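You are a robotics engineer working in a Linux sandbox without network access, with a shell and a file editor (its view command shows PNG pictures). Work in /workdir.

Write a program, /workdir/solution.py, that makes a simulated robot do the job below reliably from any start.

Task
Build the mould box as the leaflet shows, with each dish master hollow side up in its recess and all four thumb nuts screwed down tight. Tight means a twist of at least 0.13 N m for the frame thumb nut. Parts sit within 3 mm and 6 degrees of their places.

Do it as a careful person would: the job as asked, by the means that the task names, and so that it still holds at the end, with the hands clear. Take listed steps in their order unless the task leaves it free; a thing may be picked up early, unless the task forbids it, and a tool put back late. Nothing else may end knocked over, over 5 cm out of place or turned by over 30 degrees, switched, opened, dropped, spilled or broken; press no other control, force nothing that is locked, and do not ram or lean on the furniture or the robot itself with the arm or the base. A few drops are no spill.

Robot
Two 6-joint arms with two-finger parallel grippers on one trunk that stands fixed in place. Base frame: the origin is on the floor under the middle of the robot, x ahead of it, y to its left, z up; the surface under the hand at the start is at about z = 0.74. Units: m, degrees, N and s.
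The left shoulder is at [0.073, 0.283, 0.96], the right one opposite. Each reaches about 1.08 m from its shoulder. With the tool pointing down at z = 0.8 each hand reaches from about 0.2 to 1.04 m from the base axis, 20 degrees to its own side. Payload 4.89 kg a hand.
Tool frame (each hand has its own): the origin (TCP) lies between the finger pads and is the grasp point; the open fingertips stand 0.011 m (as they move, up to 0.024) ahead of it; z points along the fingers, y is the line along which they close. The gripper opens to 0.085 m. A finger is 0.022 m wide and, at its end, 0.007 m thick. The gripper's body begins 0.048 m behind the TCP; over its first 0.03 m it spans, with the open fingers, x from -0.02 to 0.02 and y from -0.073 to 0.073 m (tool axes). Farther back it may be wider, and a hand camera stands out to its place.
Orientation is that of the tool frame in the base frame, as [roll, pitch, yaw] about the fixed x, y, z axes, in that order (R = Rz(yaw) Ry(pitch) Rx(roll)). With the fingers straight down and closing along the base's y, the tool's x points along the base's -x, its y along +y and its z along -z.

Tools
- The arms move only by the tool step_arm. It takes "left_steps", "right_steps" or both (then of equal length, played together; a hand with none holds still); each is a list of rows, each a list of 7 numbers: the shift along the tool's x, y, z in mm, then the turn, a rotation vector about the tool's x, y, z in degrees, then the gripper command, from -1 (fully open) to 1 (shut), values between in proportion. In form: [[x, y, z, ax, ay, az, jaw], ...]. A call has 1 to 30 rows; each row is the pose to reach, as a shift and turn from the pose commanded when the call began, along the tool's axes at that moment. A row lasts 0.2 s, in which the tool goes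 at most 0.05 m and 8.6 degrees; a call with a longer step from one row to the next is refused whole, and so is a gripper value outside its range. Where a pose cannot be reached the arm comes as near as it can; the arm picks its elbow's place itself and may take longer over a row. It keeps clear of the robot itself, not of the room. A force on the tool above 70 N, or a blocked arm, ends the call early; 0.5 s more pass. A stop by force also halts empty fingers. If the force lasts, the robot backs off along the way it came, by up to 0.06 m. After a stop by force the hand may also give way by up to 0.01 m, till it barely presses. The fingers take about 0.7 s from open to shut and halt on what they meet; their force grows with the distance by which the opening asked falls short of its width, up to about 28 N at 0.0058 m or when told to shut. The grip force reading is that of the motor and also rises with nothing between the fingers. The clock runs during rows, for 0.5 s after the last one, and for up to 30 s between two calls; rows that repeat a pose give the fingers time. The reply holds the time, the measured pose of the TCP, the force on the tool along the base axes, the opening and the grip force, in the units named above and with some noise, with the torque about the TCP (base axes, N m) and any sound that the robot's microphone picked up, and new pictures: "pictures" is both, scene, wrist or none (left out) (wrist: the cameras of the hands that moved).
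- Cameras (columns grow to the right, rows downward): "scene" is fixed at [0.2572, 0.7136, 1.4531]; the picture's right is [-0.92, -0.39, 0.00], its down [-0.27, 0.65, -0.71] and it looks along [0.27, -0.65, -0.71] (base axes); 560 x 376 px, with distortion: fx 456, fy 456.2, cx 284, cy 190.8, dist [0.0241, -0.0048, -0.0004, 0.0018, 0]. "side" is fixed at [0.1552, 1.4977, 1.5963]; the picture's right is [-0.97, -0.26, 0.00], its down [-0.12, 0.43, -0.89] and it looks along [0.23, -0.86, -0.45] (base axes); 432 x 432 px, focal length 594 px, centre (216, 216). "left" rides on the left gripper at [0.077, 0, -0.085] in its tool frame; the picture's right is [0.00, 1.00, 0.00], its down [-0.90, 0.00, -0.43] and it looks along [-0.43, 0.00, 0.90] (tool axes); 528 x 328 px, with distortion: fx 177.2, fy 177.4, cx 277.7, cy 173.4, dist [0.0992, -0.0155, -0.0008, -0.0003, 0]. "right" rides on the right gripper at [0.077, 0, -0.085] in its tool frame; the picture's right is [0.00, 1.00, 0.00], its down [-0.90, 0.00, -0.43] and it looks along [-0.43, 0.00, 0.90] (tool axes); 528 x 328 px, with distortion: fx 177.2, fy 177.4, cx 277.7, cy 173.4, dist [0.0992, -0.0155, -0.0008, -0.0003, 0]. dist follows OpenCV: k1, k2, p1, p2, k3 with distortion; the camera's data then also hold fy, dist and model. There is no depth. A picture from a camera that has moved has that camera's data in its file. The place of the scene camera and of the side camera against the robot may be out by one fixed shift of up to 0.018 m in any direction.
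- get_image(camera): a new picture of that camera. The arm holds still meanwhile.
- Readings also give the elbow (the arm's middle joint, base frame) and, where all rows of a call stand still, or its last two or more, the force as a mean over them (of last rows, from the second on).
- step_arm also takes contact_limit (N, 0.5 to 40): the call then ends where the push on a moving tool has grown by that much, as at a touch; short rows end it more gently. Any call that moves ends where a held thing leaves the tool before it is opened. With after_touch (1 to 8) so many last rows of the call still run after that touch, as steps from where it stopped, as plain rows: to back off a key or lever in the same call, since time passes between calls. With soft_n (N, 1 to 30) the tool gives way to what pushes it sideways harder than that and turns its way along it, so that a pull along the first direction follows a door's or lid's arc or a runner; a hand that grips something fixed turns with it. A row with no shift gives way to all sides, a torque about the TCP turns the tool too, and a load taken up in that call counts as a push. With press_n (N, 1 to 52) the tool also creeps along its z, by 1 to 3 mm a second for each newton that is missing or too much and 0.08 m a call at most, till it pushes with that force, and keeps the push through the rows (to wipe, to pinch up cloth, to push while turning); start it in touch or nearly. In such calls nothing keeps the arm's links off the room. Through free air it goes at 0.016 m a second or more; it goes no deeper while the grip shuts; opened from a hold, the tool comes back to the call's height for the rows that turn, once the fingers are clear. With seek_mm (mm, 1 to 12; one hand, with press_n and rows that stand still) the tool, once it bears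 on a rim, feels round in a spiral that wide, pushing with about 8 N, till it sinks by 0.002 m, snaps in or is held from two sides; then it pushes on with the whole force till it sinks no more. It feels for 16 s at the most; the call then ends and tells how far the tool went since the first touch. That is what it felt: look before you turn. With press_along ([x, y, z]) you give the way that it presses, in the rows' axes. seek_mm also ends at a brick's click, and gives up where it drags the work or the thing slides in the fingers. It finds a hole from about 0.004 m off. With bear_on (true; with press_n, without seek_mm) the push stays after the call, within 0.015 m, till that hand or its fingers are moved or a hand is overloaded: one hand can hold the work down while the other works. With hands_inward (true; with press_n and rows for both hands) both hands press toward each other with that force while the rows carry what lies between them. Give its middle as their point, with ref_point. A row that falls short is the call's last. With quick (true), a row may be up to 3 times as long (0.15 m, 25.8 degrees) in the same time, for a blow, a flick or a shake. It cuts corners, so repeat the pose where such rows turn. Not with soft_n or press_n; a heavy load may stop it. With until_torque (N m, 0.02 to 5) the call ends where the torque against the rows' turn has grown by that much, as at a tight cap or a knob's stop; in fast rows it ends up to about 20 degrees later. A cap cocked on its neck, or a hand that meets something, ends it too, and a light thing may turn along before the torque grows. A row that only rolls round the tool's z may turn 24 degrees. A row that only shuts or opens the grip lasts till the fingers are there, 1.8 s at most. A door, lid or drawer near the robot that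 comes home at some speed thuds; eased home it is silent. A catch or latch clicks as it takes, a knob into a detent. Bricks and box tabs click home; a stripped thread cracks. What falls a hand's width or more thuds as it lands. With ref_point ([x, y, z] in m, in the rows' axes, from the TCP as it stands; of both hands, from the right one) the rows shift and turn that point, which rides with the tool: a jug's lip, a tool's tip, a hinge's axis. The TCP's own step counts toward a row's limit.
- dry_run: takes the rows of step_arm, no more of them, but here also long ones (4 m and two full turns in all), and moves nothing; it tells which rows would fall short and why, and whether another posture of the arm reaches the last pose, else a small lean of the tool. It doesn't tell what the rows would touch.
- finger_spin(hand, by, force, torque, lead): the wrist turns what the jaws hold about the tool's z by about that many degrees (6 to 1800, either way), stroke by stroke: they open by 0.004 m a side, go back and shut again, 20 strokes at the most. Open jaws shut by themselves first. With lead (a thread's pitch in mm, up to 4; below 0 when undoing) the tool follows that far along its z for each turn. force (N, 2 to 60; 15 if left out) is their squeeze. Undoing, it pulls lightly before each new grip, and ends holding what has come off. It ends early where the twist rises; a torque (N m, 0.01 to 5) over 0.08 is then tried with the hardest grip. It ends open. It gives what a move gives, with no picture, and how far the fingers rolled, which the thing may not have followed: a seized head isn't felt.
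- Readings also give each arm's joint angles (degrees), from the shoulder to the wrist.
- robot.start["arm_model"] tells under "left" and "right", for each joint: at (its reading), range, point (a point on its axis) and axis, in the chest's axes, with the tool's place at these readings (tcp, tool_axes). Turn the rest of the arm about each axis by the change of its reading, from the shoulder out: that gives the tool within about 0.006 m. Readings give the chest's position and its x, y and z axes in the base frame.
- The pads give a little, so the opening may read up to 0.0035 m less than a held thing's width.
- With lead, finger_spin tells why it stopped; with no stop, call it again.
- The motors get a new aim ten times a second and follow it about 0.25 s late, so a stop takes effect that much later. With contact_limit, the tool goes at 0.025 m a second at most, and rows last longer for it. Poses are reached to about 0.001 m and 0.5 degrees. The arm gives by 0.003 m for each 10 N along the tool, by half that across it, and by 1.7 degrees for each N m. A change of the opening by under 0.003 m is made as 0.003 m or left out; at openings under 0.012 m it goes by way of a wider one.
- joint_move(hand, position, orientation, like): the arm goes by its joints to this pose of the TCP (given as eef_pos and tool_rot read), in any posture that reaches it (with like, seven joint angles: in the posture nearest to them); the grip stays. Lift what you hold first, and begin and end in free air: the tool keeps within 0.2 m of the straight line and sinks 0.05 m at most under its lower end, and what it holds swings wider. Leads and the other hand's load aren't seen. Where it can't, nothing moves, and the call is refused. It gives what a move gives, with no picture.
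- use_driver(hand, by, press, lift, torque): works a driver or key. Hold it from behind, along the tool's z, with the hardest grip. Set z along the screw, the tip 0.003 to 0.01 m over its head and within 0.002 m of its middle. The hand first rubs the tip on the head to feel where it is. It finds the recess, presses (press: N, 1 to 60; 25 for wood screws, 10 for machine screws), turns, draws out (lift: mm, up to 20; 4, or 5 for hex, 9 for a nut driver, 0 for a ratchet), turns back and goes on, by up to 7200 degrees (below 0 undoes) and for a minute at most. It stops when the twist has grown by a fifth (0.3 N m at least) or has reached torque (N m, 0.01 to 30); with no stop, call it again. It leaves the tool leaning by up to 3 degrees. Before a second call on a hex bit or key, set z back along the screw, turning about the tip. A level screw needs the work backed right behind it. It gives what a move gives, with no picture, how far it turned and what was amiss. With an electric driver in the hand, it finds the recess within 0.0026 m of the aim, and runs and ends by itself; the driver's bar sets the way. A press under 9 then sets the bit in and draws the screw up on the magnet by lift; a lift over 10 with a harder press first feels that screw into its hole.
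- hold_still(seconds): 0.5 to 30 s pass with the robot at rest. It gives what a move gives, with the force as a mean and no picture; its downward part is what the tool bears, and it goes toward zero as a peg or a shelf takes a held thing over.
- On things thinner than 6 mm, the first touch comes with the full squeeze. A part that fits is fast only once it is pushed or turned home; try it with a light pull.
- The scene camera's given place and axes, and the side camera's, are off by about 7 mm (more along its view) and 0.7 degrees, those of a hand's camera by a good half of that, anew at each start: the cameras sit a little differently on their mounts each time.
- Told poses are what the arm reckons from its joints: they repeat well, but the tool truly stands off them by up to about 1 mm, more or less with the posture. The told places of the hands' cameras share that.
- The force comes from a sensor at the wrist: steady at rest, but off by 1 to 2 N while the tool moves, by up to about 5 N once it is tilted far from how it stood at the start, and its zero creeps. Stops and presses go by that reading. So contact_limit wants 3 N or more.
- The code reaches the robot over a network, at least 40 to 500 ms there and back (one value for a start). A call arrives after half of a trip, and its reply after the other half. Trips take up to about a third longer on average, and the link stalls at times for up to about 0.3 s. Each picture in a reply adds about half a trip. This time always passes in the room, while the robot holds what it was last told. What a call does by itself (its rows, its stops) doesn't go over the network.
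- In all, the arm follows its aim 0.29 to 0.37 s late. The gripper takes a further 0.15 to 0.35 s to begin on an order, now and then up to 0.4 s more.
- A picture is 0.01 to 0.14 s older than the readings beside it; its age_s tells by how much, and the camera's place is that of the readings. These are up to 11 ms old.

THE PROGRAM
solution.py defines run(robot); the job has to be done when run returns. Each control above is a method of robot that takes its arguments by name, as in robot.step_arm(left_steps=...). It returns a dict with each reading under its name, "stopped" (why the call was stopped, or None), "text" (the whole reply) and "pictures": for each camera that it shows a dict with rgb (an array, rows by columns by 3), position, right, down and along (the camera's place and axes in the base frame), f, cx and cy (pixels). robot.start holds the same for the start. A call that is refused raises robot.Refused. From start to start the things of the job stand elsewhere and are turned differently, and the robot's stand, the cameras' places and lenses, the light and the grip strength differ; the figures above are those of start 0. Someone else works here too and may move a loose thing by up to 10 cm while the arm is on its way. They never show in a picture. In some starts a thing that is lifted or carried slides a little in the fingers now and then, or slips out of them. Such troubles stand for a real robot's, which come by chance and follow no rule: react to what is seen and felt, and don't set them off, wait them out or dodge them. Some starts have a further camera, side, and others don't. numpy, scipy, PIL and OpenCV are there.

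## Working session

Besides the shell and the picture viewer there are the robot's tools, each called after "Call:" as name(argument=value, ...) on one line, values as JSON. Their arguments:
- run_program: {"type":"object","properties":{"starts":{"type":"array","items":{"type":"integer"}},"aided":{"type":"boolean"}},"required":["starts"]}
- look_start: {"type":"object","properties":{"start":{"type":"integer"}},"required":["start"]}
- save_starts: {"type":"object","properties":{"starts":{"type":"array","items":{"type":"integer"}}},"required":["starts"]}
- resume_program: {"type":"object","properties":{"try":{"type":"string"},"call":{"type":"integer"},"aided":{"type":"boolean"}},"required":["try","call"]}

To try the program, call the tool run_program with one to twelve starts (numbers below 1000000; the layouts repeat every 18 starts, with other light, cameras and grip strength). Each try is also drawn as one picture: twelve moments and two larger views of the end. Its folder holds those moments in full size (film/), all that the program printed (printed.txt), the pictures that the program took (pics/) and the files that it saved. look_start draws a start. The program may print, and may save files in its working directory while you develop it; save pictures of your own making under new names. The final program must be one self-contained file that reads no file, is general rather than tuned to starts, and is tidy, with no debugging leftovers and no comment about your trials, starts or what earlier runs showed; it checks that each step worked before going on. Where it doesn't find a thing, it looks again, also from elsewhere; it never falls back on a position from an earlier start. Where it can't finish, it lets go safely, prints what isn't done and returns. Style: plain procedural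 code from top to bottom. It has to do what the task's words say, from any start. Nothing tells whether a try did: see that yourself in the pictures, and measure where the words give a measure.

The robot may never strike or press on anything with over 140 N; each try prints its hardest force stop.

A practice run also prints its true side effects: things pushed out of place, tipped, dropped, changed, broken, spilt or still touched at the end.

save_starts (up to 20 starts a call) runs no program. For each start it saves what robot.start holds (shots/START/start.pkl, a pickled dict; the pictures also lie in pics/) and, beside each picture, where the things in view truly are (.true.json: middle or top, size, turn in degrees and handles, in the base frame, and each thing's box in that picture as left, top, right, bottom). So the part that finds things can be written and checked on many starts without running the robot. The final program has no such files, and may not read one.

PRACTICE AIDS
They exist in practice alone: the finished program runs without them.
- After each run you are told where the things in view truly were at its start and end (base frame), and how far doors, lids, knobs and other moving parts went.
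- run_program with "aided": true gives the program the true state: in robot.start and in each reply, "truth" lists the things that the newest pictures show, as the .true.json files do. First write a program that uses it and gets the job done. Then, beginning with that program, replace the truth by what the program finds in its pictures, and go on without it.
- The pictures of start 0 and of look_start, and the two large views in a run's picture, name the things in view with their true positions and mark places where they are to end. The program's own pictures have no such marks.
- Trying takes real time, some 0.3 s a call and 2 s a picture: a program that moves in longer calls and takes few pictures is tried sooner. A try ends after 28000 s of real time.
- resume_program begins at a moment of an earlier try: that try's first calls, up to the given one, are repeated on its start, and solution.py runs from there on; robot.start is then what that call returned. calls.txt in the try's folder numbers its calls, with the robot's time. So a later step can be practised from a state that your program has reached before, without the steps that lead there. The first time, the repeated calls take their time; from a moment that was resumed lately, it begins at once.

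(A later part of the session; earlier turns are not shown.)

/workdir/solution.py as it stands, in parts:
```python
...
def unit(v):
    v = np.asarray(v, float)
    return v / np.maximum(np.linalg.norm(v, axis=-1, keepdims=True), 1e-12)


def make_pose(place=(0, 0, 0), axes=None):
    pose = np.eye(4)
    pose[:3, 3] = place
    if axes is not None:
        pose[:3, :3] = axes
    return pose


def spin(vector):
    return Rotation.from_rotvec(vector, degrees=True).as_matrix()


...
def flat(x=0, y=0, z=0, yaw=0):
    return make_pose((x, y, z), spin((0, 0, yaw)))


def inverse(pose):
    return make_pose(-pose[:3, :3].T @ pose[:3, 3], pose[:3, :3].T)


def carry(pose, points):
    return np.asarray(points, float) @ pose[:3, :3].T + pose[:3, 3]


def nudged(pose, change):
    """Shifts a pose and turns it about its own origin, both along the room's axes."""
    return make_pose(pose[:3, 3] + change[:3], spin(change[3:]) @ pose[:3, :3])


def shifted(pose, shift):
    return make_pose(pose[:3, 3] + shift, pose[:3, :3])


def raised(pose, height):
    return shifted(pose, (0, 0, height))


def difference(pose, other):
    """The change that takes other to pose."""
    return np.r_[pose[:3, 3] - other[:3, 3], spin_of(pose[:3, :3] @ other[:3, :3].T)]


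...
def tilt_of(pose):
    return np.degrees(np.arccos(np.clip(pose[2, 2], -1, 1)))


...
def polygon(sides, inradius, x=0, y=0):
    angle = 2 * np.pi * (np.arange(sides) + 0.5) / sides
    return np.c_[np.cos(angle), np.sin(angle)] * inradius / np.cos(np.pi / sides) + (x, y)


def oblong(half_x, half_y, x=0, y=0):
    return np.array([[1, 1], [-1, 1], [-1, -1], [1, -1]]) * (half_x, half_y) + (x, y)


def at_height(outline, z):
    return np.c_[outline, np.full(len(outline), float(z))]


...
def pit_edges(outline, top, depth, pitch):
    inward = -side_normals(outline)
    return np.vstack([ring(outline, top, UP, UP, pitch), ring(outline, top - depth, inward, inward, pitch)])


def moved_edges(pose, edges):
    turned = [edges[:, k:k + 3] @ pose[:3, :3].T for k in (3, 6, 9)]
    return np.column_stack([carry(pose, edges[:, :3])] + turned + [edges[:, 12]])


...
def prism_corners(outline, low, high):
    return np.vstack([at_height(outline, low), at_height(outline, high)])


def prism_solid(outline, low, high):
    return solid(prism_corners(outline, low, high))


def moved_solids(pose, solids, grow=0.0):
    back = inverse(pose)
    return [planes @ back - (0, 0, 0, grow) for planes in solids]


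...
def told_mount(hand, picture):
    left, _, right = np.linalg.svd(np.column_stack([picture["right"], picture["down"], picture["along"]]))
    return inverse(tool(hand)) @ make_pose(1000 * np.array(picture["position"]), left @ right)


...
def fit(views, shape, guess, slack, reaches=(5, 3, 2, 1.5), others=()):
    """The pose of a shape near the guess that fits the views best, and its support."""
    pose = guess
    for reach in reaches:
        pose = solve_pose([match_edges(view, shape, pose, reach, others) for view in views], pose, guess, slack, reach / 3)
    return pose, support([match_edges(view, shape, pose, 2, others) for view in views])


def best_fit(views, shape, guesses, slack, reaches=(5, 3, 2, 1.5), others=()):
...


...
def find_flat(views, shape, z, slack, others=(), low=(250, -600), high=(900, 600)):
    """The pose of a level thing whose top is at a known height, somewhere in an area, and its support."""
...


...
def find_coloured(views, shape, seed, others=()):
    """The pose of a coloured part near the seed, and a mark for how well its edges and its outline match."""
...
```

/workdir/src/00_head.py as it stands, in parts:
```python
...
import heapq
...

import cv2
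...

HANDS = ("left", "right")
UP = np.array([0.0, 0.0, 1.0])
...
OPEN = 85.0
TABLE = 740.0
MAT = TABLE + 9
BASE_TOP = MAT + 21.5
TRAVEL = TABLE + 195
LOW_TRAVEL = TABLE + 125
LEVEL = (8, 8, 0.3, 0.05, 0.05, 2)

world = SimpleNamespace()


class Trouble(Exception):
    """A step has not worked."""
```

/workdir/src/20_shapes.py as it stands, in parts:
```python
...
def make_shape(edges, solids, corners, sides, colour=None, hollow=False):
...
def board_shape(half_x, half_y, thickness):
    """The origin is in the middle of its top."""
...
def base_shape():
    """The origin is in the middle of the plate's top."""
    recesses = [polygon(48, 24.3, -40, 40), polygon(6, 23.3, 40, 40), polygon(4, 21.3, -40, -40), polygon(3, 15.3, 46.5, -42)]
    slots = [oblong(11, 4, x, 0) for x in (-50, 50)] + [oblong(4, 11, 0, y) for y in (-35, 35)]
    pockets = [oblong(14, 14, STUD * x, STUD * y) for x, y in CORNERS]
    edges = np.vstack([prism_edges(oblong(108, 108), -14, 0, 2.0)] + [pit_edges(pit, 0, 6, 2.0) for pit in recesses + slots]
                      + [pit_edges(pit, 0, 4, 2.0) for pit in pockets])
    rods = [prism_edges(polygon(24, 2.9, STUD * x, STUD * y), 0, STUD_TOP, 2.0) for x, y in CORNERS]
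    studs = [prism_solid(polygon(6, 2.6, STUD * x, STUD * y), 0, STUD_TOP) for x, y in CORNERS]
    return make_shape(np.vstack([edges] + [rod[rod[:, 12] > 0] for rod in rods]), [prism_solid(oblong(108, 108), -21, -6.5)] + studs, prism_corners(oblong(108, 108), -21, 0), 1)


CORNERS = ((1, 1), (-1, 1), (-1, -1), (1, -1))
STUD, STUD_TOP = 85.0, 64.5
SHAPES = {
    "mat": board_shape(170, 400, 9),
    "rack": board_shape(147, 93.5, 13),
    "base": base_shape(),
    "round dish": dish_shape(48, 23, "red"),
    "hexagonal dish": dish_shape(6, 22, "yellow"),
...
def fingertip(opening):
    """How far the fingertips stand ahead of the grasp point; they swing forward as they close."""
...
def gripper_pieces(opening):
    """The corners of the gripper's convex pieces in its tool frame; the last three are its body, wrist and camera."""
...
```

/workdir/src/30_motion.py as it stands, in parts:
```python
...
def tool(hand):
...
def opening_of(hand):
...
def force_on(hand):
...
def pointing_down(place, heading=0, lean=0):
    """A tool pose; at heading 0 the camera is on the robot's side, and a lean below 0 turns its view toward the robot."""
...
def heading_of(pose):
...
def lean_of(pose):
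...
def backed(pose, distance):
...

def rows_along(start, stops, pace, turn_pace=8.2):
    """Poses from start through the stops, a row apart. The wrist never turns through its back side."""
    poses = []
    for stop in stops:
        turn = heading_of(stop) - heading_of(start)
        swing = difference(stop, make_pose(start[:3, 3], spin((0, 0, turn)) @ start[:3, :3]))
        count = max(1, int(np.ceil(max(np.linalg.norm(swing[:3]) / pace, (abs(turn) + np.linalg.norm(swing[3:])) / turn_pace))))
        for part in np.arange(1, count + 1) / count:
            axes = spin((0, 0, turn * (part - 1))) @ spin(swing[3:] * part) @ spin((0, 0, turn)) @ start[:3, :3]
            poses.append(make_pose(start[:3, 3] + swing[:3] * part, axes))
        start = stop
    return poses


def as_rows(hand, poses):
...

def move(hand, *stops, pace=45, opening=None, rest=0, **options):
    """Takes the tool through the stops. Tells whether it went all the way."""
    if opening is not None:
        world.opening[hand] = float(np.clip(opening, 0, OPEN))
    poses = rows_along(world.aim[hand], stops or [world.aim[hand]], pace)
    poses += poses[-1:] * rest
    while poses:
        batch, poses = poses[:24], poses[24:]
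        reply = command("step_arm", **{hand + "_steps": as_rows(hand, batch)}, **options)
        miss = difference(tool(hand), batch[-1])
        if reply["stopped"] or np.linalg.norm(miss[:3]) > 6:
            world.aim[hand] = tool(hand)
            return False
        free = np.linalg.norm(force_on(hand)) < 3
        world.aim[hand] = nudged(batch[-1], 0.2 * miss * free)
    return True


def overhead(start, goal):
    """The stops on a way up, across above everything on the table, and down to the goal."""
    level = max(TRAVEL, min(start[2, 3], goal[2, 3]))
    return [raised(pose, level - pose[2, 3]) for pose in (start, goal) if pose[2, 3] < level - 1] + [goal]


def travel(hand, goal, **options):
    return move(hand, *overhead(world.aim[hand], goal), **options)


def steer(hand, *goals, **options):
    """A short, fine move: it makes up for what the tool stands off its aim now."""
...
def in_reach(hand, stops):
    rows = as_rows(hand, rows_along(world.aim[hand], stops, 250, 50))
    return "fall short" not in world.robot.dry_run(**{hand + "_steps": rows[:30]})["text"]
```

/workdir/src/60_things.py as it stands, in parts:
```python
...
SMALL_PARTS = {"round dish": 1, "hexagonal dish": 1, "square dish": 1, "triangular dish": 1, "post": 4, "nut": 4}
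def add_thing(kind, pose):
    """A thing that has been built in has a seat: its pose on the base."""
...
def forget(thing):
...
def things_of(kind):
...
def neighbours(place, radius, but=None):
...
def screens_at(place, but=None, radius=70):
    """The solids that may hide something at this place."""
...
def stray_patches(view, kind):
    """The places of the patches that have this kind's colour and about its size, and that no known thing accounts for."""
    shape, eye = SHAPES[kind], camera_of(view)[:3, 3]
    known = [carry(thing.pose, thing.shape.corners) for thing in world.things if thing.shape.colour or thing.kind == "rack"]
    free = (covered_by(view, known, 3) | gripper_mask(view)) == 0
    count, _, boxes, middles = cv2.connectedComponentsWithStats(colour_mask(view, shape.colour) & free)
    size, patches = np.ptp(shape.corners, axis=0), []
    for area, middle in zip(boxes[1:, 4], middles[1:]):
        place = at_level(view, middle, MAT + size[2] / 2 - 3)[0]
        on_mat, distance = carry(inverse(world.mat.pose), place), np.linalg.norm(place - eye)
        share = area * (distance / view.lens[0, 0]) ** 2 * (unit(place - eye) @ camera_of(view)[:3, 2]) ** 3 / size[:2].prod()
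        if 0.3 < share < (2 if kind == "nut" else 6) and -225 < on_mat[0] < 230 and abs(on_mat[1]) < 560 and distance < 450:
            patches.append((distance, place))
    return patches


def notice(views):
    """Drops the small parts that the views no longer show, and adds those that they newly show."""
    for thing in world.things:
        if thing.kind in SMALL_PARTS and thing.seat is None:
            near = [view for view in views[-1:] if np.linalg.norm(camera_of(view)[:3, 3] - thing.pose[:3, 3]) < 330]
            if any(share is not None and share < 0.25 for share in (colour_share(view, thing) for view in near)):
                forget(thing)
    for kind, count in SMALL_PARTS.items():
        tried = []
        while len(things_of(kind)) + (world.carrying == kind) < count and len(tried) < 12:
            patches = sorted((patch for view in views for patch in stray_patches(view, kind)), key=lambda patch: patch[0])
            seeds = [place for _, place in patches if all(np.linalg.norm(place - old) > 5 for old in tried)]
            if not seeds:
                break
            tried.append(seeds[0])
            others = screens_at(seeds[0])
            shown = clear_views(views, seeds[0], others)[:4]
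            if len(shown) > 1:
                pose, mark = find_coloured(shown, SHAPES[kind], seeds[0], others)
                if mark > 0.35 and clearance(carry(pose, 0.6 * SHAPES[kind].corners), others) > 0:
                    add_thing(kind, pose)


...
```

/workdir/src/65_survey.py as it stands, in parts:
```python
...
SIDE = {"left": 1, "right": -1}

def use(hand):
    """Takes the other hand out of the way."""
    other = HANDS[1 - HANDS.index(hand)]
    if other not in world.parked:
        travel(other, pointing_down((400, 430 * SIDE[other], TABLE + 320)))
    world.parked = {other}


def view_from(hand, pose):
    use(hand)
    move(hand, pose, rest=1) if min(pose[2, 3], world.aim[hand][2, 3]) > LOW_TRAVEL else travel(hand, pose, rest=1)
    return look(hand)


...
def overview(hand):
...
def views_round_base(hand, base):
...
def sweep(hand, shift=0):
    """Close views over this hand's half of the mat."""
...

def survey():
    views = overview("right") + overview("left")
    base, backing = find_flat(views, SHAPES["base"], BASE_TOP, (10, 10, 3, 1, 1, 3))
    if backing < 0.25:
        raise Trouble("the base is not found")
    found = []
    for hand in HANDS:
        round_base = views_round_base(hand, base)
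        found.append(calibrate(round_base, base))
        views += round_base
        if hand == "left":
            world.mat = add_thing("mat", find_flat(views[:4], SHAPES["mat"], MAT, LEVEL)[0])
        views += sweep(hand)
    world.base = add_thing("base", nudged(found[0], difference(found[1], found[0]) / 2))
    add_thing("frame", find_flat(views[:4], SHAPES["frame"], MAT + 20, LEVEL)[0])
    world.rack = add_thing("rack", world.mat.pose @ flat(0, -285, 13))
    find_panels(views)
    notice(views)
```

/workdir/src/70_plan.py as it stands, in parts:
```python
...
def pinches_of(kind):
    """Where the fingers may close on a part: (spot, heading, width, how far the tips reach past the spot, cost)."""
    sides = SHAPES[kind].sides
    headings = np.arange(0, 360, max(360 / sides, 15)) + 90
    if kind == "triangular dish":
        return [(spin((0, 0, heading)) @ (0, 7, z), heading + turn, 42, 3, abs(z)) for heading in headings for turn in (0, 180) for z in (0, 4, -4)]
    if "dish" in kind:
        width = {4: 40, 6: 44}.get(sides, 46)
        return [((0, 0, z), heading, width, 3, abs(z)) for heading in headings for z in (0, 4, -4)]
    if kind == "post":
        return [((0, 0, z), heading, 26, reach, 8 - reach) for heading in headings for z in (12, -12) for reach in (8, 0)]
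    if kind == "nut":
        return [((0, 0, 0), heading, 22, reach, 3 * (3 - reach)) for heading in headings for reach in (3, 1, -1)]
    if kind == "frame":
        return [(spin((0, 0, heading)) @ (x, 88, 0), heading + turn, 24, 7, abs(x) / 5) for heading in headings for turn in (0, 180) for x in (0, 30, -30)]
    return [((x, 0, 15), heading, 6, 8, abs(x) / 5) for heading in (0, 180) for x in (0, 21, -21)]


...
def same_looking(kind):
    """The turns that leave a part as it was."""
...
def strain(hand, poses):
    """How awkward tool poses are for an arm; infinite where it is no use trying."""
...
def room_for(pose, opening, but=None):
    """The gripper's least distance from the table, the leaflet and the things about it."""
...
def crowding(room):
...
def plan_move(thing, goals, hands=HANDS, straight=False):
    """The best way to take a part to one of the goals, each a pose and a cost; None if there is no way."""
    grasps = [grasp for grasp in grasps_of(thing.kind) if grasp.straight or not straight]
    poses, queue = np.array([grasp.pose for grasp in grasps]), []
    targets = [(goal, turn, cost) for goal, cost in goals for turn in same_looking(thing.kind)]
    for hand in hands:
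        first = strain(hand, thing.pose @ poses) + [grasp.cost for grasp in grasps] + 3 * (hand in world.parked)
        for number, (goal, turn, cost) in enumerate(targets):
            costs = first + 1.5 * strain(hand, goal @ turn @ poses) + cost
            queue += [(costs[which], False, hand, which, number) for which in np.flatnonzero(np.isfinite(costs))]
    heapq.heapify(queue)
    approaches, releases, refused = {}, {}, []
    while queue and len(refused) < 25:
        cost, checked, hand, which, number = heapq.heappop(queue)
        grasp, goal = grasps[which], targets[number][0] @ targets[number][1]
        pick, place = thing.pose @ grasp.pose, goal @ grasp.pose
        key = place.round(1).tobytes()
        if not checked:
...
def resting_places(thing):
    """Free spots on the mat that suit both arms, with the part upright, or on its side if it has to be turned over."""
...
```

View /workdir/tmp/a.png

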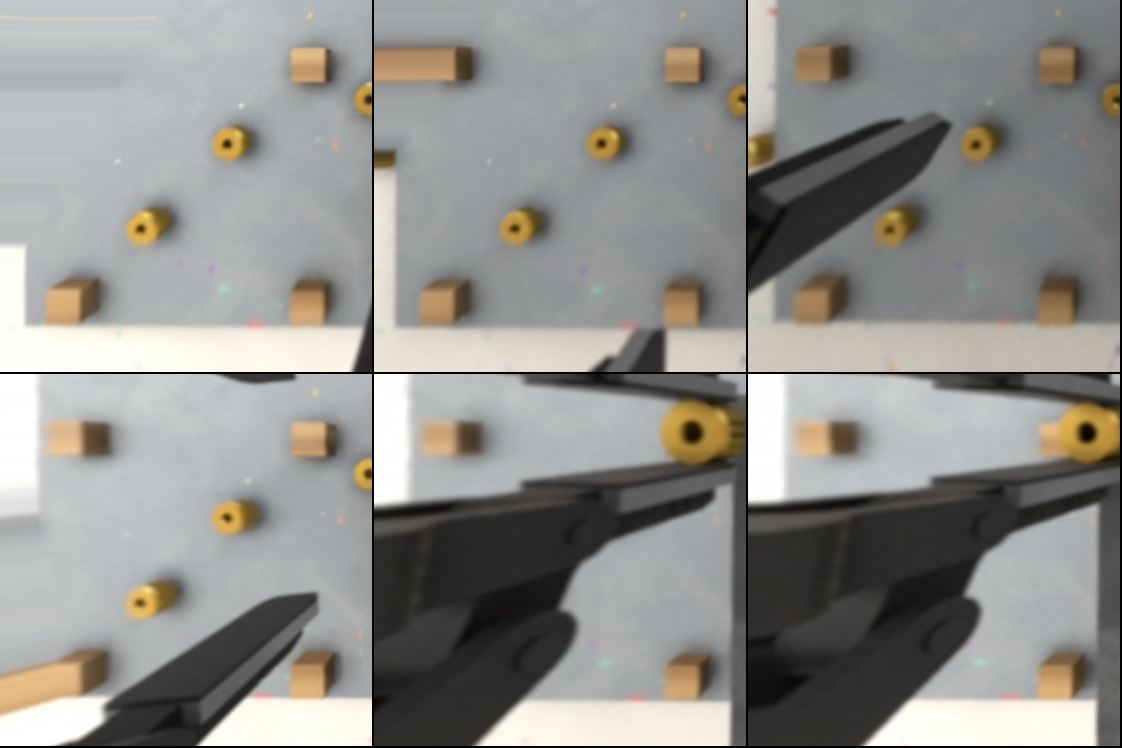

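```bash
cd /workdir && cp -r src tmp/src_v1 && python3 - <<'E'
import re
def sub(f,a,b,n=1):
    s=open(f).read(); assert a in s,(f,a); open(f,'w').write(s.replace(a,b) if n==0 else s.replace(a,b,n))
sub('src/00_head.py','BASE_TOP = MAT + 21.5\nTRAVEL = TABLE + 195\nLOW_TRAVEL = TABLE + 125\n','BASE_TOP = MAT + 22\nABOVE_ALL = BASE_TOP + 88\n')
sub('src/20_shapes.py','''[pit_edges(pit, 0, 6, 2.0) for pit in recesses + slots]
                      + [pit_edges(pit, 0, 4, 2.0) for pit in pockets])''','''[pit_edges(pit, 0, depth, 2.0) for pits, depth in ((recesses, 5), (slots, 6), (pockets, 4)) for pit in pits])''')
sub('src/20_shapes.py','prism_solid(oblong(108, 108), -21, -6.5)] + studs, prism_corners(oblong(108, 108), -21, 0), 1)','prism_solid(oblong(108, 108), -22, -6.5)] + studs, prism_corners(oblong(108, 108), -22, 0), 1)')
sub('src/20_shapes.py','STUD, STUD_TOP = 85.0, 64.5','STUD, STUD_TOP = 85.0, 64.0')
sub('src/20_shapes.py','''    "base": base_shape(),''','''    "block": board_shape(12, 12, 12),
    "base": base_shape(),''')
sub('src/30_motion.py','''def overhead(start, goal):
    """The stops on a way up, across above everything on the table, and down to the goal."""
    level = max(TRAVEL, min(start[2, 3], goal[2, 3]))
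    return [raised(pose, level - pose[2, 3]) for pose in (start, goal) if pose[2, 3] < level - 1] + [goal]


def travel(hand, goal, **options):
    return move(hand, *overhead(world.aim[hand], goal), **options)
''','''def overhead(start, goal, load=()):
    """The stops on a way up, across above everything on the table, and down to the goal. Load: corners in the tool frame."""
    corners = np.vstack([*gripper_pieces(20), *gripper_pieces(OPEN), *load])
    hang = max(pose[2, 3] - carry(pose, corners)[:, 2].min() for pose in (start, goal))
    level = max(ABOVE_ALL + hang, min(start[2, 3], goal[2, 3]))
    return [raised(pose, level - pose[2, 3]) for pose in (start, start, goal, goal) if pose[2, 3] < level - 1] + [goal]


def travel(hand, goal):
    load = [carry(plan.held, plan.shape.corners) for plan in world.holding if plan.hand == hand]
    return move(hand, *overhead(world.aim[hand], goal, load), pace=35 if load else 45, rest=1)


def felt_by(hand):
    command("hold_still", seconds=0.5)
    return force_on(hand)
''')
sub('src/30_motion.py','''    rows = as_rows(hand, rows_along(world.aim[hand], stops, 250, 50))''','''    rows = as_rows(hand, rows_along(world.aim[hand], stops, 400, 60))''')
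sub('src/65_survey.py','''    move(hand, pose, rest=1) if min(pose[2, 3], world.aim[hand][2, 3]) > LOW_TRAVEL else travel(hand, pose, rest=1)
''','''    travel(hand, pose)
''')
sub('src/65_survey.py','''    add_thing("frame", find_flat(views[:4], SHAPES["frame"], MAT + 20, LEVEL)[0])
''','''    frame = add_thing("frame", find_flat(views[:4], SHAPES["frame"], MAT + 20, LEVEL)[0])
    for x, y in CORNERS:
        add_thing("block", frame.pose @ flat(STUD * x, STUD * y, -4))
''')
sub('src/60_things.py','if thing.shape.colour or thing.kind == "rack"]','if thing.shape.colour or thing.kind in ("rack", "block")]')
sub('src/60_things.py','while len(things_of(kind)) + (world.carrying == kind) < count','while len(things_of(kind)) + sum(plan.kind == kind for plan in world.holding) < count')
sub('src/70_plan.py','''        return [((0, 0, 0), heading, 22, reach, 3 * (3 - reach)) for heading in headings for reach in (3, 1, -1)]''',
'''        return [(spin((0, 0, heading)) @ (x, 0, 0), heading, 22, reach, 3 * (3 - reach) + 2 * abs(x))
                for heading in headings for reach in (3, 1, -1) for x in (0, 4, -4)]''')
E
cat > src/80_handle.py <<'E'


# ---------------------------------------------------------------- picking up and setting down

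def refit(thing, views):
    """Measures a loose thing anew. Tells whether it is still there."""
    others = screens_at(thing.pose[:3, 3], thing)
    if thing.kind in SMALL_PARTS:
        pose, mark = find_coloured(views, thing.shape, thing.pose[:3, 3], others)
    else:
        guesses = [thing.pose @ flat(*shift) for shift in ((0, 0), (0, 3), (0, -3), (4, 0), (-4, 0))]
        pose, mark = best_fit(views, thing.shape, guesses, (3, 3, 0.03, 0.1, 0.1, 1), (4, 3, 2, 1.5), others)
    note("refit", thing, pose, mark)
    if mark > 0.4:
        thing.pose = min((pose @ turn for turn in same_looking(thing.kind)), key=lambda way: np.linalg.norm(difference(way, thing.pose)[3:]))
    return mark > 0.4


def standoff(pose):
    """The pose backed off till the fingertips are above anything that may stand on the table."""
    return backed(pose, max(40, (MAT + 85 - pose[2, 3]) / -pose[2, 2]))


def side_view(hand, thing, pose):
    """A second view of a thing, from well beside the one that the given tool pose has."""
    eye = (pose @ world.mount[hand])[:3, 3]
    stations = [pointing_down((*thing.pose[:2, 3], TABLE + 135), heading) for heading in range(-90, 91, 30)]
    return view_from(hand, min(stations, key=lambda station: strain(hand, station) + crowding(room_for(station, OPEN) - 10)
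                               - min(np.linalg.norm((station @ world.mount[hand])[:2, 3] - eye[:2]), 120) / 3))


def pick_up(thing, goals, straight=False):
    """Takes a part so that it can go to one of the goals. Gives the plan, or None if there is no way."""
    plan = plan_move(thing, goals, straight=straight)
    if plan is None:
        return None
    hand = plan.hand
    world.opening[hand] = OPEN
    views = [side_view(hand, thing, standoff(thing.pose @ plan.grasp.pose))]
    for _ in range(3):
        over = standoff(thing.pose @ plan.grasp.pose)
        views.append(view_from(hand, over))
        if not refit(thing, views[:1] + views[-1:]):
            forget(thing)
            notice(views)
            raise Trouble(f"the {thing.kind} is not where it was")
        notice(views, thing)
        plan = plan_move(thing, goals, [hand], straight)
        if plan is None:
            return None
        if np.linalg.norm(difference(standoff(thing.pose @ plan.grasp.pose), over)) < 35:
            break
    grip = thing.pose @ plan.grasp.pose
    move(hand, standoff(grip), pace=12, opening=plan.opening, rest=3)
    if not steer(hand, backed(grip, 25), grip, pace=5, contact_limit=6):
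        move(hand, standoff(grip), pace=15)
        world.mishaps.append(grip)
        raise Trouble(f"the fingers met something on the way to the {thing.kind}")
    move(hand, opening=0)
    if abs(opening_of(hand) - plan.grasp.width + 1) > 3.5:
        note("missed", plan)
        let_go(hand, plan.opening)
        world.mishaps.append(grip)
        raise Trouble(f"the grip missed the {thing.kind}")
    centred = inverse(plan.grasp.pose)
    plan.held = plan.gripped = nudged(centred, difference(inverse(tool(hand)) @ thing.pose, centred) * (1, 0, 1, 0, 1, 0))
    plan.kind, plan.shape, plan.source = thing.kind, thing.shape, thing.pose
    forget(thing)
    world.holding.append(plan)
    move(hand, raised(world.aim[hand], 20), pace=7)
    return plan


def let_go(hand, opening):
    move(hand, opening=opening)
    world.holding = [plan for plan in world.holding if plan.hand != hand]
    move(hand, backed(world.aim[hand], 30), pace=8)
    move(hand, standoff(world.aim[hand]), pace=20, rest=1)


def check_hold(plan):
    if opening_of(plan.hand) < plan.grasp.width - 4.5:
        world.holding = [other for other in world.holding if other is not plan]
        raise Trouble(f"the {plan.kind} has slipped out of the fingers")


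def measure_hold(plan):
    """Finds how the part sits in the fingers: much as it was gripped, unless it shows that it has slid. Gives the view."""
    check_hold(plan)
    view = look(plan.hand)
    inside = [SimpleNamespace(**{**vars(view), "tool": np.eye(4)})]
    plan.held, backing = fit(inside, plan.shape, plan.gripped, (1.5, 0.4, 0.05, 0.05, 0.05, 0.2), (4, 3, 2, 1.5))
    slides = [make_pose((x, 0, z), spin((0, turn, 0))) @ plan.gripped for x in (0, -4, 4) for z in (0, 4, 8) for turn in (0, -8, 8)]
    slid, slid_backing = best_fit(inside, plan.shape, slides, (3, 0.4, 3, 0.2, 6, 0.3), (4, 3, 2, 1.5))
    note("hold", plan, backing, slid, slid_backing)
    if slid_backing > backing + 0.08:
        plan.held = plan.gripped = slid
    return view


def set_down(plan, goal):
    hand = plan.hand
    travel(hand, raised(goal @ inverse(plan.held), 30))
    measure_hold(plan)
    place = goal @ inverse(plan.held)
    steer(hand, raised(place, 12), raised(place, -6), pace=3, contact_limit=3)
    check_hold(plan)
    add_thing(plan.kind, tool(hand) @ plan.held)
    let_go(hand, plan.grasp.width + 10)
E
cat > src/85_build.py <<'E'


# ---------------------------------------------------------------- building in

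SEARCH = np.r_[[[0, 0]], polygon(4, 0.6) @ spin((0, 0, 45))[:2, :2], polygon(8, 1.5)]
TIGHT = 0.2


def built_shape():
    """The base together with what has been built onto it."""
    parts = [(np.eye(4), world.base.shape)] + [(thing.seat, thing.shape) for thing in world.things if thing.seat is not None]
    return make_shape(np.vstack([moved_edges(seat, shape.edges) for seat, shape in parts]),
                      [planes for seat, shape in parts for planes in moved_solids(seat, shape.solids)], world.base.shape.corners, 1)


def measure_base(views, others=()):
    loose = [planes for thing in neighbours(world.base.pose[:3, 3], 50) if thing.seat is None and thing.kind in SMALL_PARTS
             for planes in moved_solids(thing.pose, thing.shape.solids)]
    return fit(views, built_shape(), world.base.pose, (2, 2, 0.1, 0.03, 0.03, 0.3), (4, 3, 2, 1.5), loose + list(others))


def line_up(plan, seat):
    """Looks at the part and the base together. Gives the tool pose that puts the part on its seat."""
    view = measure_hold(plan)
    base, backing = measure_base([view], moved_solids(view.tool @ plan.held, plan.shape.solids, 1.5))
    note("line_up", plan, base, backing)
    return base @ seat @ inverse(plan.held)


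def hover_over(plan, seat, entry):
    """Brings the part to just above the height at which it enters. Gives the tool pose that puts it on its seat."""
    travel(plan.hand, raised(world.base.pose @ seat @ inverse(plan.held), entry + 25))
    steer(plan.hand, raised(line_up(plan, seat), entry + 4), pace=8, rest=1)
    return line_up(plan, seat)


def slide_home(plan, goal):
    """Lowers the part, giving way to whatever pushes it sideways. Tells whether it got down to its seat."""
    hand, free = plan.hand, felt_by(plan.hand)
    for _ in range(5):
        steer(hand, raised(goal, -4), pace=3, contact_limit=4)
        check_hold(plan)
        left = tool(hand)[2, 3] - goal[2, 3]
        note("insert", plan, left)
        if left < 2.2:
            return True
        touch = world.aim[hand]
        move(hand, raised(touch, -1.5))
        push = (felt_by(hand) - free) * (1, 1, 0)
        note("push", plan, push)
        if np.linalg.norm(push) < 1.2:
            break
        shift = unit(push) * np.clip(np.linalg.norm(push) / 5, 0.4, 0.8)
        goal = shifted(goal, shift)
        move(hand, shifted(touch, shift + 0.7 * UP))
    return False


def record_seated(plan, seat):
    """Looks at the part that has just been let go, and books it as built in if it sits on its seat."""
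    move(plan.hand, opening=OPEN)
    view = look(plan.hand)
    base, _ = measure_base([view], moved_solids(world.base.pose @ seat, plan.shape.solids, 1.5))
    pose, backing = fit([view], plan.shape, base @ seat, (1.5, 1.5, 1.5, 1, 1, 3), (3, 2, 1.5), screens_at((base @ seat)[:3, 3]))
    off = difference(inverse(base) @ pose, seat)
    note("placed", plan, off, backing)
    thing = add_thing(plan.kind, world.base.pose @ seat)
    if backing < 0.4 or np.linalg.norm(off[:3]) > 3 or np.linalg.norm(off[3:5]) > 5:
        thing.pose = pose
        raise Trouble(f"the {plan.kind} does not sit as it should")
    thing.seat = nudged(seat, off * (1, 1, 0, 0, 0, 1))


def build_in(plan, seat, entry):
    hand = plan.hand
    goal = hover_over(plan, seat, entry)
    for number, shift in enumerate(at_height(SEARCH, 0)):
        steer(hand, raised(shifted(goal, shift), entry + 2.5), pace=8)
        if slide_home(plan, shifted(goal, shift)):
            let_go(hand, plan.grasp.width + 8)
            return record_seated(plan, seat)
        move(hand, raised(world.aim[hand], goal[2, 3] + entry + 4 - world.aim[hand][2, 3]), pace=8, rest=1)
        goal = line_up(plan, seat)
    raise Trouble(f"the {plan.kind} does not go in")


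def start_thread(plan, seat, entry):
    """Sets the nut on its stud and turns it till a light pull shows that the thread has taken."""
    hand = plan.hand
    goal = hover_over(plan, seat, entry)
    for shift in at_height(SEARCH[:5], 0):
        free, goal = felt_by(hand), shifted(goal, 1.5 * shift)
        steer(hand, raised(goal, entry + 2), raised(goal, -1), pace=2, contact_limit=3)
        check_hold(plan)
        note("touch", plan, tool(hand)[2, 3] - goal[2, 3])
        start, axis = raised(world.aim[hand], -0.7), goal @ plan.held
        about = make_pose(axis[:3, 3], world.base.pose[:3, :3])
        move(hand, *(about @ flat(0, 0, -turn / 360, -turn) @ inverse(about) @ start for turn in range(0, 89, 8)))
        move(hand, raised(world.aim[hand], 2.5))
        pull = free[2] - felt_by(hand)[2]
        note("pull", plan, pull)
        if pull > 1.8:
            move(hand, raised(world.aim[hand], -1.8))
            return axis
        move(hand, raised(world.aim[hand], 4), raised(goal, entry + 4), rest=1)
        goal = line_up(plan, seat)
    raise Trouble("the nut does not take its thread")


def spin_down(hand, nut):
    """Turns a nut, stroke by stroke, till it is tight. The camera keeps to the robot's side. Gives the angle turned."""
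    tilt = spin(np.degrees(np.cross(UP, world.base.pose[:3, 2])))
    start, turned = backed(make_pose(nut[:3, 3], tilt @ pointing_down((0, 0, 0), 75)[:3, :3]), fingertip(22) - 2.5), 0
    move(hand, raised(world.aim[hand], 14), pace=8)
    move(hand, raised(start, 20))
    for _ in range(20):
        move(hand, start, pace=6, turn_pace=23)
        reply = command("finger_spin", hand=hand, by=150, force=15, torque=TIGHT, lead=1.0)
        world.aim[hand], world.opening[hand] = tool(hand), opening_of(hand)
        turned += reply["fingers rolled"]
        if reply["stopped"]:
            note("spun", SimpleNamespace(hand=hand), turned, tool(hand)[2, 3] - start[2, 3])
            return turned if "twist" in reply["stopped"] else 0
    return 0


def screw_on(plan, seat, entry):
    nut = start_thread(plan, seat, entry)
    move(plan.hand, opening=38)
    world.holding = []
    turned = spin_down(plan.hand, nut)
    let_go(plan.hand, 36)
    record_seated(plan, seat)
    if turned < 1000:
        raise Trouble("the nut does not run down")
E
cat > src/90_job.py <<'E'


# ---------------------------------------------------------------- the job

# The leaflet's steps: the part, how high above its seat it begins to enter, and its seats on the base.
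STEPS = (
    ("round dish", 5, [flat(-40, 40, 7)]),
    ("hexagonal dish", 5, [flat(40, 40, 7)]),
    ("square dish", 5, [flat(-40, -40, 7)]),
    ("triangular dish", 5, [flat(46.5, -42, 7)]),
    ("orange divider", 6, [flat(0, 0, 17)]),
    ("teal divider", 40, [flat(0, 0, 17, 90)]),
    ("post", 68, [flat(STUD * x, STUD * y, 23) for x, y in CORNERS]),
    ("wall", 50, [flat(yaw=yaw) @ flat(0, STUD, 25) for yaw in (0, 90, 180, 270)]),
    ("frame", 14, [flat(0, 0, 54)]),
    ("nut", 6, [flat(STUD * x, STUD * y, 64) for x, y in CORNERS]),
)


def free_seats(kind, seats):
    taken = [thing.seat[:2, 3] for thing in things_of(kind) if thing.seat is not None]
    return [seat for seat in seats if all(np.linalg.norm(seat[:2, 3] - place) > 20 for place in taken)]


def loose_parts(kind):
    return [thing for thing in things_of(kind) if thing.seat is None]


def fetch_and_fit(kind, entry, seats):
    if not loose_parts(kind):
        search()
    if not loose_parts(kind):
        raise Trouble(f"no {kind} is found")
    thing = min(loose_parts(kind), key=lambda thing: thing.pose[0, 3] / 100 + tilt_of(thing.pose))
    plan = None if tilt_of(thing.pose) > 30 else pick_up(thing, [(world.base.pose @ seat, 0) for seat in seats], kind == "nut")
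    if plan:
        note("plan", plan)
        (screw_on if kind == "nut" else build_in)(plan, inverse(world.base.pose) @ plan.goal, entry)
    else:
        plan = pick_up(thing, resting_places(thing))
        if not plan:
            raise Trouble(f"the {kind} cannot be gripped where it lies")
        note("relay", plan)
        set_down(plan, plan.goal)


def steps_left():
    return [(kind, entry, free_seats(kind, seats)) for kind, entry, seats in STEPS if free_seats(kind, seats)]


def build():
    troubles = 0
    for _ in range(80):
        if not steps_left():
            return
        try:
            fetch_and_fit(*steps_left()[0])
        except Trouble as trouble:
            note("trouble", trouble)
            troubles += 1
            if troubles > 6 or world.holding:
                raise


def wake(robot):
    world.robot, world.now = robot, dict(robot.start)
    world.aim = {hand: tool(hand) for hand in HANDS}
    world.opening, world.doubt = dict.fromkeys(HANDS, OPEN), dict.fromkeys(HANDS, 8.0)
    world.mount = {hand: told_mount(hand, robot.start["pictures"][hand]) for hand in HANDS}
    world.things, world.parked, world.holding, world.mishaps = [], set(), [], []


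def run(robot):
    wake(robot)
    try:
        survey()
        build()
        print("The mould box is built.")
    except Trouble as trouble:
        print(f"Stopped: {trouble}.")
    for hand in HANDS:
        park(hand)
E
python3 - <<'E'
def sub(f,a,b,n=1):
    s=open(f).read(); assert a in s,(f,a); open(f,'w').write(s.replace(a,b) if n==0 else s.replace(a,b,n))
import os; os.chdir('/workdir')
sub('src/30_motion.py','def move(hand, *stops, pace=45, opening=None, rest=0, **options):','def move(hand, *stops, pace=45, turn_pace=8.2, opening=None, rest=0, **options):')
sub('src/30_motion.py','stops or [world.aim[hand]], pace)','stops or [world.aim[hand]], pace, turn_pace)')
sub('src/30_motion.py','def rows_along(start, stops, pace, turn_pace=8.2):','def rows_along(start, stops, pace, turn_pace):')
sub('src/65_survey.py','''def use(hand):
    """Takes the other hand out of the way."""
    other = HANDS[1 - HANDS.index(hand)]
    if other not in world.parked:
        travel(other, pointing_down((400, 430 * SIDE[other], TABLE + 320)))
    world.parked = {other}
''','''def park(hand):
    if hand not in world.parked:
        travel(hand, pointing_down((400, 430 * SIDE[hand], TABLE + 320)))
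        world.parked.add(hand)


def use(hand):
    """Takes the other hand out of the way."""
    park(HANDS[1 - HANDS.index(hand)])
    world.parked.discard(hand)
''')
sub('src/65_survey.py','def survey():','''def search():
    """Looks over the whole mat again."""
    views = []
    for hand in HANDS:
        world.opening[hand] = OPEN
        views += sweep(hand, 30) + overview(hand) + views_round_base(hand, world.base.pose)[1:3]
    notice(views)


def survey():''')
sub('src/60_things.py','def notice(views):','def notice(views, but=None):')
sub('src/60_things.py','if thing.kind in SMALL_PARTS and thing.seat is None:','if thing.kind in SMALL_PARTS and thing.seat is None and thing is not but:')
sub('src/70_plan.py','''+ 3 * (hand in world.parked)
''','''+ 3 * (hand in world.parked)
        for mishap in world.mishaps:
            first += 25 * (abs(thing.pose @ poses - mishap)[:, :3] * (30, 30, 30, 1) < 5).all((1, 2))
''')
E
cat > dev/log.py <<'E'


import pickle, time, traceback
np.set_printoptions(precision=1, suppress=True, linewidth=200)
LOG, OUT = [], open("notes.txt", "w")
CALLS = [0]
def say(*a): print("%5.0f #%d" % (world.now["t"], CALLS[0]), *[("%.2f" % x if isinstance(x, float) else x) for x in a], file=OUT, flush=True)
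_look = look
def look(hand):
    v = _look(hand); CALLS[0] += 0; v.truth = world.now.get("truth"); v.t = world.now["t"]; v.mount = world.mount[hand]
    LOG.append(SimpleNamespace(**{**vars(v), "rgb": np.uint8(v.rgb), "hsv": None, "masks": {}})); return v
_command = command
def command(control, **a):
    r = _command(control, **a); CALLS[0] += 1
    if r.get("stopped") and "as much as was asked" not in r["stopped"]: say("   stop:", str(r["stopped"])[:200])
    for k in r:
        if "sound" in k or "heard" in k or "reach" in k: say("   ", k, str(r[k])[:150])
    return r
_in_reach = in_reach
def in_reach(*a):
    CALLS[0] += 1; return _in_reach(*a)
STATES = {}
_fetch = fetch_and_fit
def snapshot():
    STATES[CALLS[0]] = (dict(world.mount), [(t.kind, t.pose, t.seat) for t in world.things], set(world.parked), dict(world.aim), dict(world.opening))
def fetch_and_fit(kind, *a):
    snapshot(); say("STEP", kind); return _fetch(kind, *a)
def note(what, plan, *a):
    if what == "trouble": return say("TROUBLE", plan)
    if what == "refit": return say("  refit", plan.kind, "view", len(LOG) - 1, a[0][:3, 3], "tilt %.0f" % tilt_of(a[0]), "moved", (a[0] - plan.pose)[:3, 3], a[1])
    h = plan.hand
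    if what in ("plan", "relay"):
        say(what, plan.kind, h, "cost %.0f" % plan.cost, "open", plan.opening, "width %.1f" % opening_of(h), "heading %.0f lean %.0f" % (heading_of(tool(h)), lean_of(tool(h))), "-> heading %.0f" % heading_of(plan.goal @ plan.grasp.pose), plan.goal[:3, 3])
    elif what == "hold":
        LOG[-1].gripped, LOG[-1].held, LOG[-1].kind, LOG[-1].slid = plan.gripped, plan.held, plan.kind, a[1]
        say("  hold", len(LOG) - 1, difference(plan.held, plan.gripped), a[0], "slid" if a[2] <= a[0] + .08 else "SLID", difference(a[1], plan.gripped), a[2])
    elif what == "line_up":
        LOG[-1].base = a[0]; say("    base", difference(a[0], world.base.pose), a[1])
    else:
        say(" ", what, *a, force_on(h), "w %.1f" % opening_of(h))
def dump(name="log.pkl"):
    pickle.dump((LOG, world.mount, [(t.kind, t.pose, t.seat) for t in world.things]), open(name, "wb")); pickle.dump(STATES, open("states.pkl", "wb"))
_run = run
def run(robot):
    try: _run(robot)
    except Exception: say(traceback.format_exc()); raise
    finally: dump()
E
dev/build.sh dev/log.py && grep -n "carrying\|TRAVEL" solution.py
```

```text
(no output)
```

Call:
run_program(starts=[0,3,6,17], aided=true)

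```text
start 0: the program ran to its end; ended at 759 s after 594 calls; force stops 0; side effects: mb post0 is still touched; picture: runs/012_start0/film.png
truly, at the start (base frame, m): mould box base middle [0.674, 0.005, 0.792], turned -91.0 degrees; round dish master middle [0.468, 0.208, 0.761], turned 150.0 degrees; hexagonal dish master middle [0.512, -0.094, 0.761], turned -160.0 degrees; square dish master middle [0.547, 0.379, 0.761], turned -175.0 degrees; triangular dish master middle [0.434, 0.3, 0.756], turned -171.0 degrees; orange divider middle [0.488, -0.278, 0.773], turned -91.0 degrees; teal divider middle [0.54, -0.279, 0.773], turned -91.0 degrees; grooved corner post middle [0.497, -0.158, 0.776], turned 152.0 degrees; grooved corner post middle [0.664, -0.134, 0.776], turned 40.0 degrees; grooved corner post middle [0.431, -0.239, 0.767], turned -67.0 degrees; grooved corner post middle [0.452, -0.293, 0.776], turned 89.0 degrees; wall panel middle [0.592, -0.279, 0.775], turned -91.0 degrees; wall panel middle [0.644, -0.28, 0.775], turned -91.0 degrees; wall panel middle [0.696, -0.281, 0.775], turned -91.0 degrees; wall panel middle [0.748, -0.281, 0.775], turned -91.0 degrees; top frame middle [0.686, 0.275, 0.765], turned -91.0 degrees
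truly, at the end (base frame, m): mould box base middle [0.675, 0.005, 0.792], turned -91.0 degrees; round dish master middle [0.715, 0.044, 0.778], turned 140.0 degrees; hexagonal dish master middle [0.714, -0.035, 0.778], turned 149.0 degrees; square dish master middle [0.636, 0.046, 0.778], turned 179.0 degrees; triangular dish master middle [0.638, -0.045, 0.778], turned 150.0 degrees; orange divider middle [0.675, 0.005, 0.788], turned -91.0 degrees; teal divider middle [0.674, 0.004, 0.788], turned 179.0 degrees; grooved corner post middle [0.399, -0.429, 1.031], turned 180.0 degrees; grooved corner post middle [0.664, -0.134, 0.776], turned 40.0 degrees; grooved corner post middle [0.578, 0.091, 0.798], turned -91.0 degrees; grooved corner post middle [0.57, -0.078, 0.798], turned 89.0 degrees; wall panel middle [0.593, -0.279, 0.775], turned -91.0 degrees; wall panel middle [0.644, -0.28, 0.775], turned -91.0 degrees; wall panel middle [0.696, -0.281, 0.775], turned -91.0 degrees; wall panel middle [0.748, -0.281, 0.775], turned -91.0 degrees; top frame middle [0.686, 0.275, 0.765], turned -91.0 degrees
Stopped: the post does not go in.

start 3: the program ran to its end; ended at 630 s after 474 calls; force stops 0; side effects: mb post3 is still touched; picture: runs/012_start3/film.png
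truly, at the start (base frame, m): mould box base middle [0.673, 0.052, 0.792], turned -90.0 degrees; round dish master middle [0.468, 0.333, 0.761], turned 75.0 degrees; hexagonal dish master middle [0.567, -0.103, 0.761], turned 107.0 degrees; square dish master middle [0.511, 0.446, 0.761], turned 31.0 degrees; triangular dish master middle [0.509, 0.103, 0.761], turned -148.0 degrees; orange divider middle [0.489, -0.232, 0.773], turned -90.0 degrees; teal divider middle [0.541, -0.232, 0.773], turned -90.0 degrees; grooved corner post middle [0.455, 0.031, 0.776], turned 160.0 degrees; grooved corner post middle [0.452, -0.124, 0.776], turned 53.0 degrees; grooved corner post middle [0.775, -0.101, 0.776], turned 33.0 degrees; grooved corner post middle [0.5, -0.082, 0.776], turned -90.0 degrees; wall panel middle [0.593, -0.233, 0.775], turned -90.0 degrees; wall panel middle [0.645, -0.233, 0.775], turned -90.0 degrees; wall panel middle [0.697, -0.234, 0.775], turned -90.0 degrees; wall panel middle [0.749, -0.234, 0.775], turned -90.0 degrees; top frame middle [0.683, 0.322, 0.765], turned -90.0 degrees
truly, at the end (base frame, m): mould box base middle [0.674, 0.052, 0.792], turned -90.0 degrees; round dish master middle [0.714, 0.092, 0.778], turned 87.0 degrees; hexagonal dish master middle [0.713, 0.012, 0.778], turned 150.0 degrees; square dish master middle [0.634, 0.092, 0.778], turned 0.0 degrees; triangular dish master middle [0.632, 0.012, 0.778], turned -91.0 degrees; orange divider middle [0.673, 0.052, 0.788], turned -90.0 degrees; teal divider middle [0.674, 0.052, 0.788], turned 180.0 degrees; grooved corner post middle [0.576, 0.136, 0.798], turned -171.0 degrees; grooved corner post middle [0.575, -0.032, 0.798], turned 90.0 degrees; grooved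 corner post middle [0.775, -0.101, 0.776], turned 33.0 degrees; grooved corner post middle [0.4, 0.429, 1.033], turned -90.0 degrees; wall panel middle [0.594, -0.233, 0.775], turned -90.0 degrees; wall panel middle [0.646, -0.233, 0.775], turned -90.0 degrees; wall panel middle [0.698, -0.234, 0.775], turned -90.0 degrees; wall panel middle [0.75, -0.234, 0.775], turned -90.0 degrees; top frame middle [0.684, 0.322, 0.765], turned -90.0 degrees
Stopped: the post does not go in.

start 6: the program ran to its end; ended at 142 s after 402 calls; force stops 0; side effects: none; picture: runs/012_start6/film.png
truly, at the start (base frame, m): mould box base middle [0.491, 0.053, 0.792], turned -176.0 degrees; round dish master middle [0.237, 0.446, 0.757], turned -152.0 degrees; hexagonal dish master middle [0.31, 0.177, 0.761], turned -75.0 degrees; square dish master middle [0.316, 0.245, 0.761], turned 61.0 degrees; triangular dish master middle [0.238, 0.212, 0.757], turned -4.0 degrees; orange divider middle [0.298, -0.228, 0.773], turned -90.0 degrees; teal divider middle [0.35, -0.228, 0.773], turned -90.0 degrees; grooved corner post middle [0.329, 0.118, 0.776], turned -113.0 degrees; grooved corner post middle [0.481, -0.118, 0.776], turned -85.0 degrees; grooved corner post middle [0.229, -0.256, 0.753], turned -176.0 degrees; grooved corner post middle [0.233, 0.037, 0.767], turned 10.0 degrees; wall panel middle [0.402, -0.228, 0.775], turned -90.0 degrees; wall panel middle [0.454, -0.227, 0.775], turned -90.0 degrees; wall panel middle [0.506, -0.227, 0.775], turned -90.0 degrees; wall panel middle [0.558, -0.226, 0.775], turned -90.0 degrees; top frame middle [0.483, 0.328, 0.765], turned -90.0 degrees
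truly, at the end (base frame, m): mould box base middle [0.491, 0.053, 0.792], turned -176.0 degrees; round dish master middle [0.237, 0.446, 0.757], turned -152.0 degrees; hexagonal dish master middle [0.31, 0.177, 0.761], turned -75.0 degrees; square dish master middle [0.316, 0.245, 0.761], turned 61.0 degrees; triangular dish master middle [0.238, 0.212, 0.757], turned -4.0 degrees; orange divider middle [0.298, -0.228, 0.773], turned -90.0 degrees; teal divider middle [0.35, -0.228, 0.773], turned -90.0 degrees; grooved corner post middle [0.329, 0.118, 0.776], turned -113.0 degrees; grooved corner post middle [0.481, -0.118, 0.776], turned -85.0 degrees; grooved corner post middle [0.229, -0.256, 0.753], turned -176.0 degrees; grooved corner post middle [0.233, 0.037, 0.767], turned 10.0 degrees; wall panel middle [0.402, -0.228, 0.775], turned -90.0 degrees; wall panel middle [0.454, -0.227, 0.775], turned -90.0 degrees; wall panel middle [0.506, -0.227, 0.775], turned -90.0 degrees; wall panel middle [0.558, -0.226, 0.775], turned -90.0 degrees; top frame middle [0.483, 0.328, 0.765], turned -90.0 degrees
Stopped: the round dish cannot be gripped where it lies.

start 17: the program ran to its end; ended at 1060 s after 648 calls; force stops 0; side effects: mb post0 is still touched; picture: runs/012_start17/film.png
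truly, at the start (base frame, m): mould box base middle [0.519, 0.104, 0.789], turned 176.0 degrees; round dish master middle [0.32, 0.356, 0.761], turned 78.0 degrees; hexagonal dish master middle [0.256, -0.072, 0.761], turned -36.0 degrees; square dish master middle [0.229, 0.462, 0.757], turned 169.0 degrees; triangular dish master middle [0.314, 0.227, 0.761], turned 163.0 degrees; orange divider middle [0.292, -0.216, 0.773], turned -89.0 degrees; teal divider middle [0.344, -0.216, 0.773], turned -89.0 degrees; grooved corner post middle [0.253, 0.255, 0.776], turned 142.0 degrees; grooved corner post middle [0.368, 0.157, 0.776], turned 104.0 degrees; grooved corner post middle [0.352, -0.103, 0.776], turned 17.0 degrees; grooved corner post middle [0.404, -0.099, 0.776], turned -91.0 degrees; wall panel middle [0.396, -0.215, 0.775], turned -89.0 degrees; wall panel middle [0.448, -0.215, 0.775], turned -89.0 degrees; wall panel middle [0.5, -0.214, 0.775], turned -89.0 degrees; wall panel middle [0.552, -0.214, 0.775], turned -89.0 degrees; top frame middle [0.477, 0.34, 0.765], turned -89.0 degrees
truly, at the end (base frame, m): mould box base middle [0.522, 0.104, 0.789], turned 176.0 degrees; round dish master middle [0.559, 0.062, 0.773], turned 42.0 degrees; hexagonal dish master middle [0.479, 0.067, 0.777], turned -4.0 degrees; square dish master middle [0.564, 0.141, 0.773], turned 177.0 degrees; triangular dish master middle [0.485, 0.148, 0.776], turned 176.0 degrees; orange divider middle [0.522, 0.104, 0.785], turned -4.0 degrees; teal divider middle [0.522, 0.104, 0.785], turned 86.0 degrees; grooved corner post middle [0.402, 0.43, 1.035], turned -180.0 degrees; grooved corner post middle [0.369, 0.157, 0.776], turned 104.0 degrees; grooved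 corner post middle [0.353, -0.103, 0.776], turned 17.0 degrees; grooved corner post middle [0.405, -0.099, 0.776], turned -91.0 degrees; wall panel middle [0.398, -0.215, 0.775], turned -89.0 degrees; wall panel middle [0.45, -0.215, 0.775], turned -89.0 degrees; wall panel middle [0.502, -0.214, 0.775], turned -89.0 degrees; wall panel middle [0.554, -0.214, 0.775], turned -89.0 degrees; top frame middle [0.478, 0.34, 0.765], turned -89.0 degrees
Stopped: the post does not go in.
```

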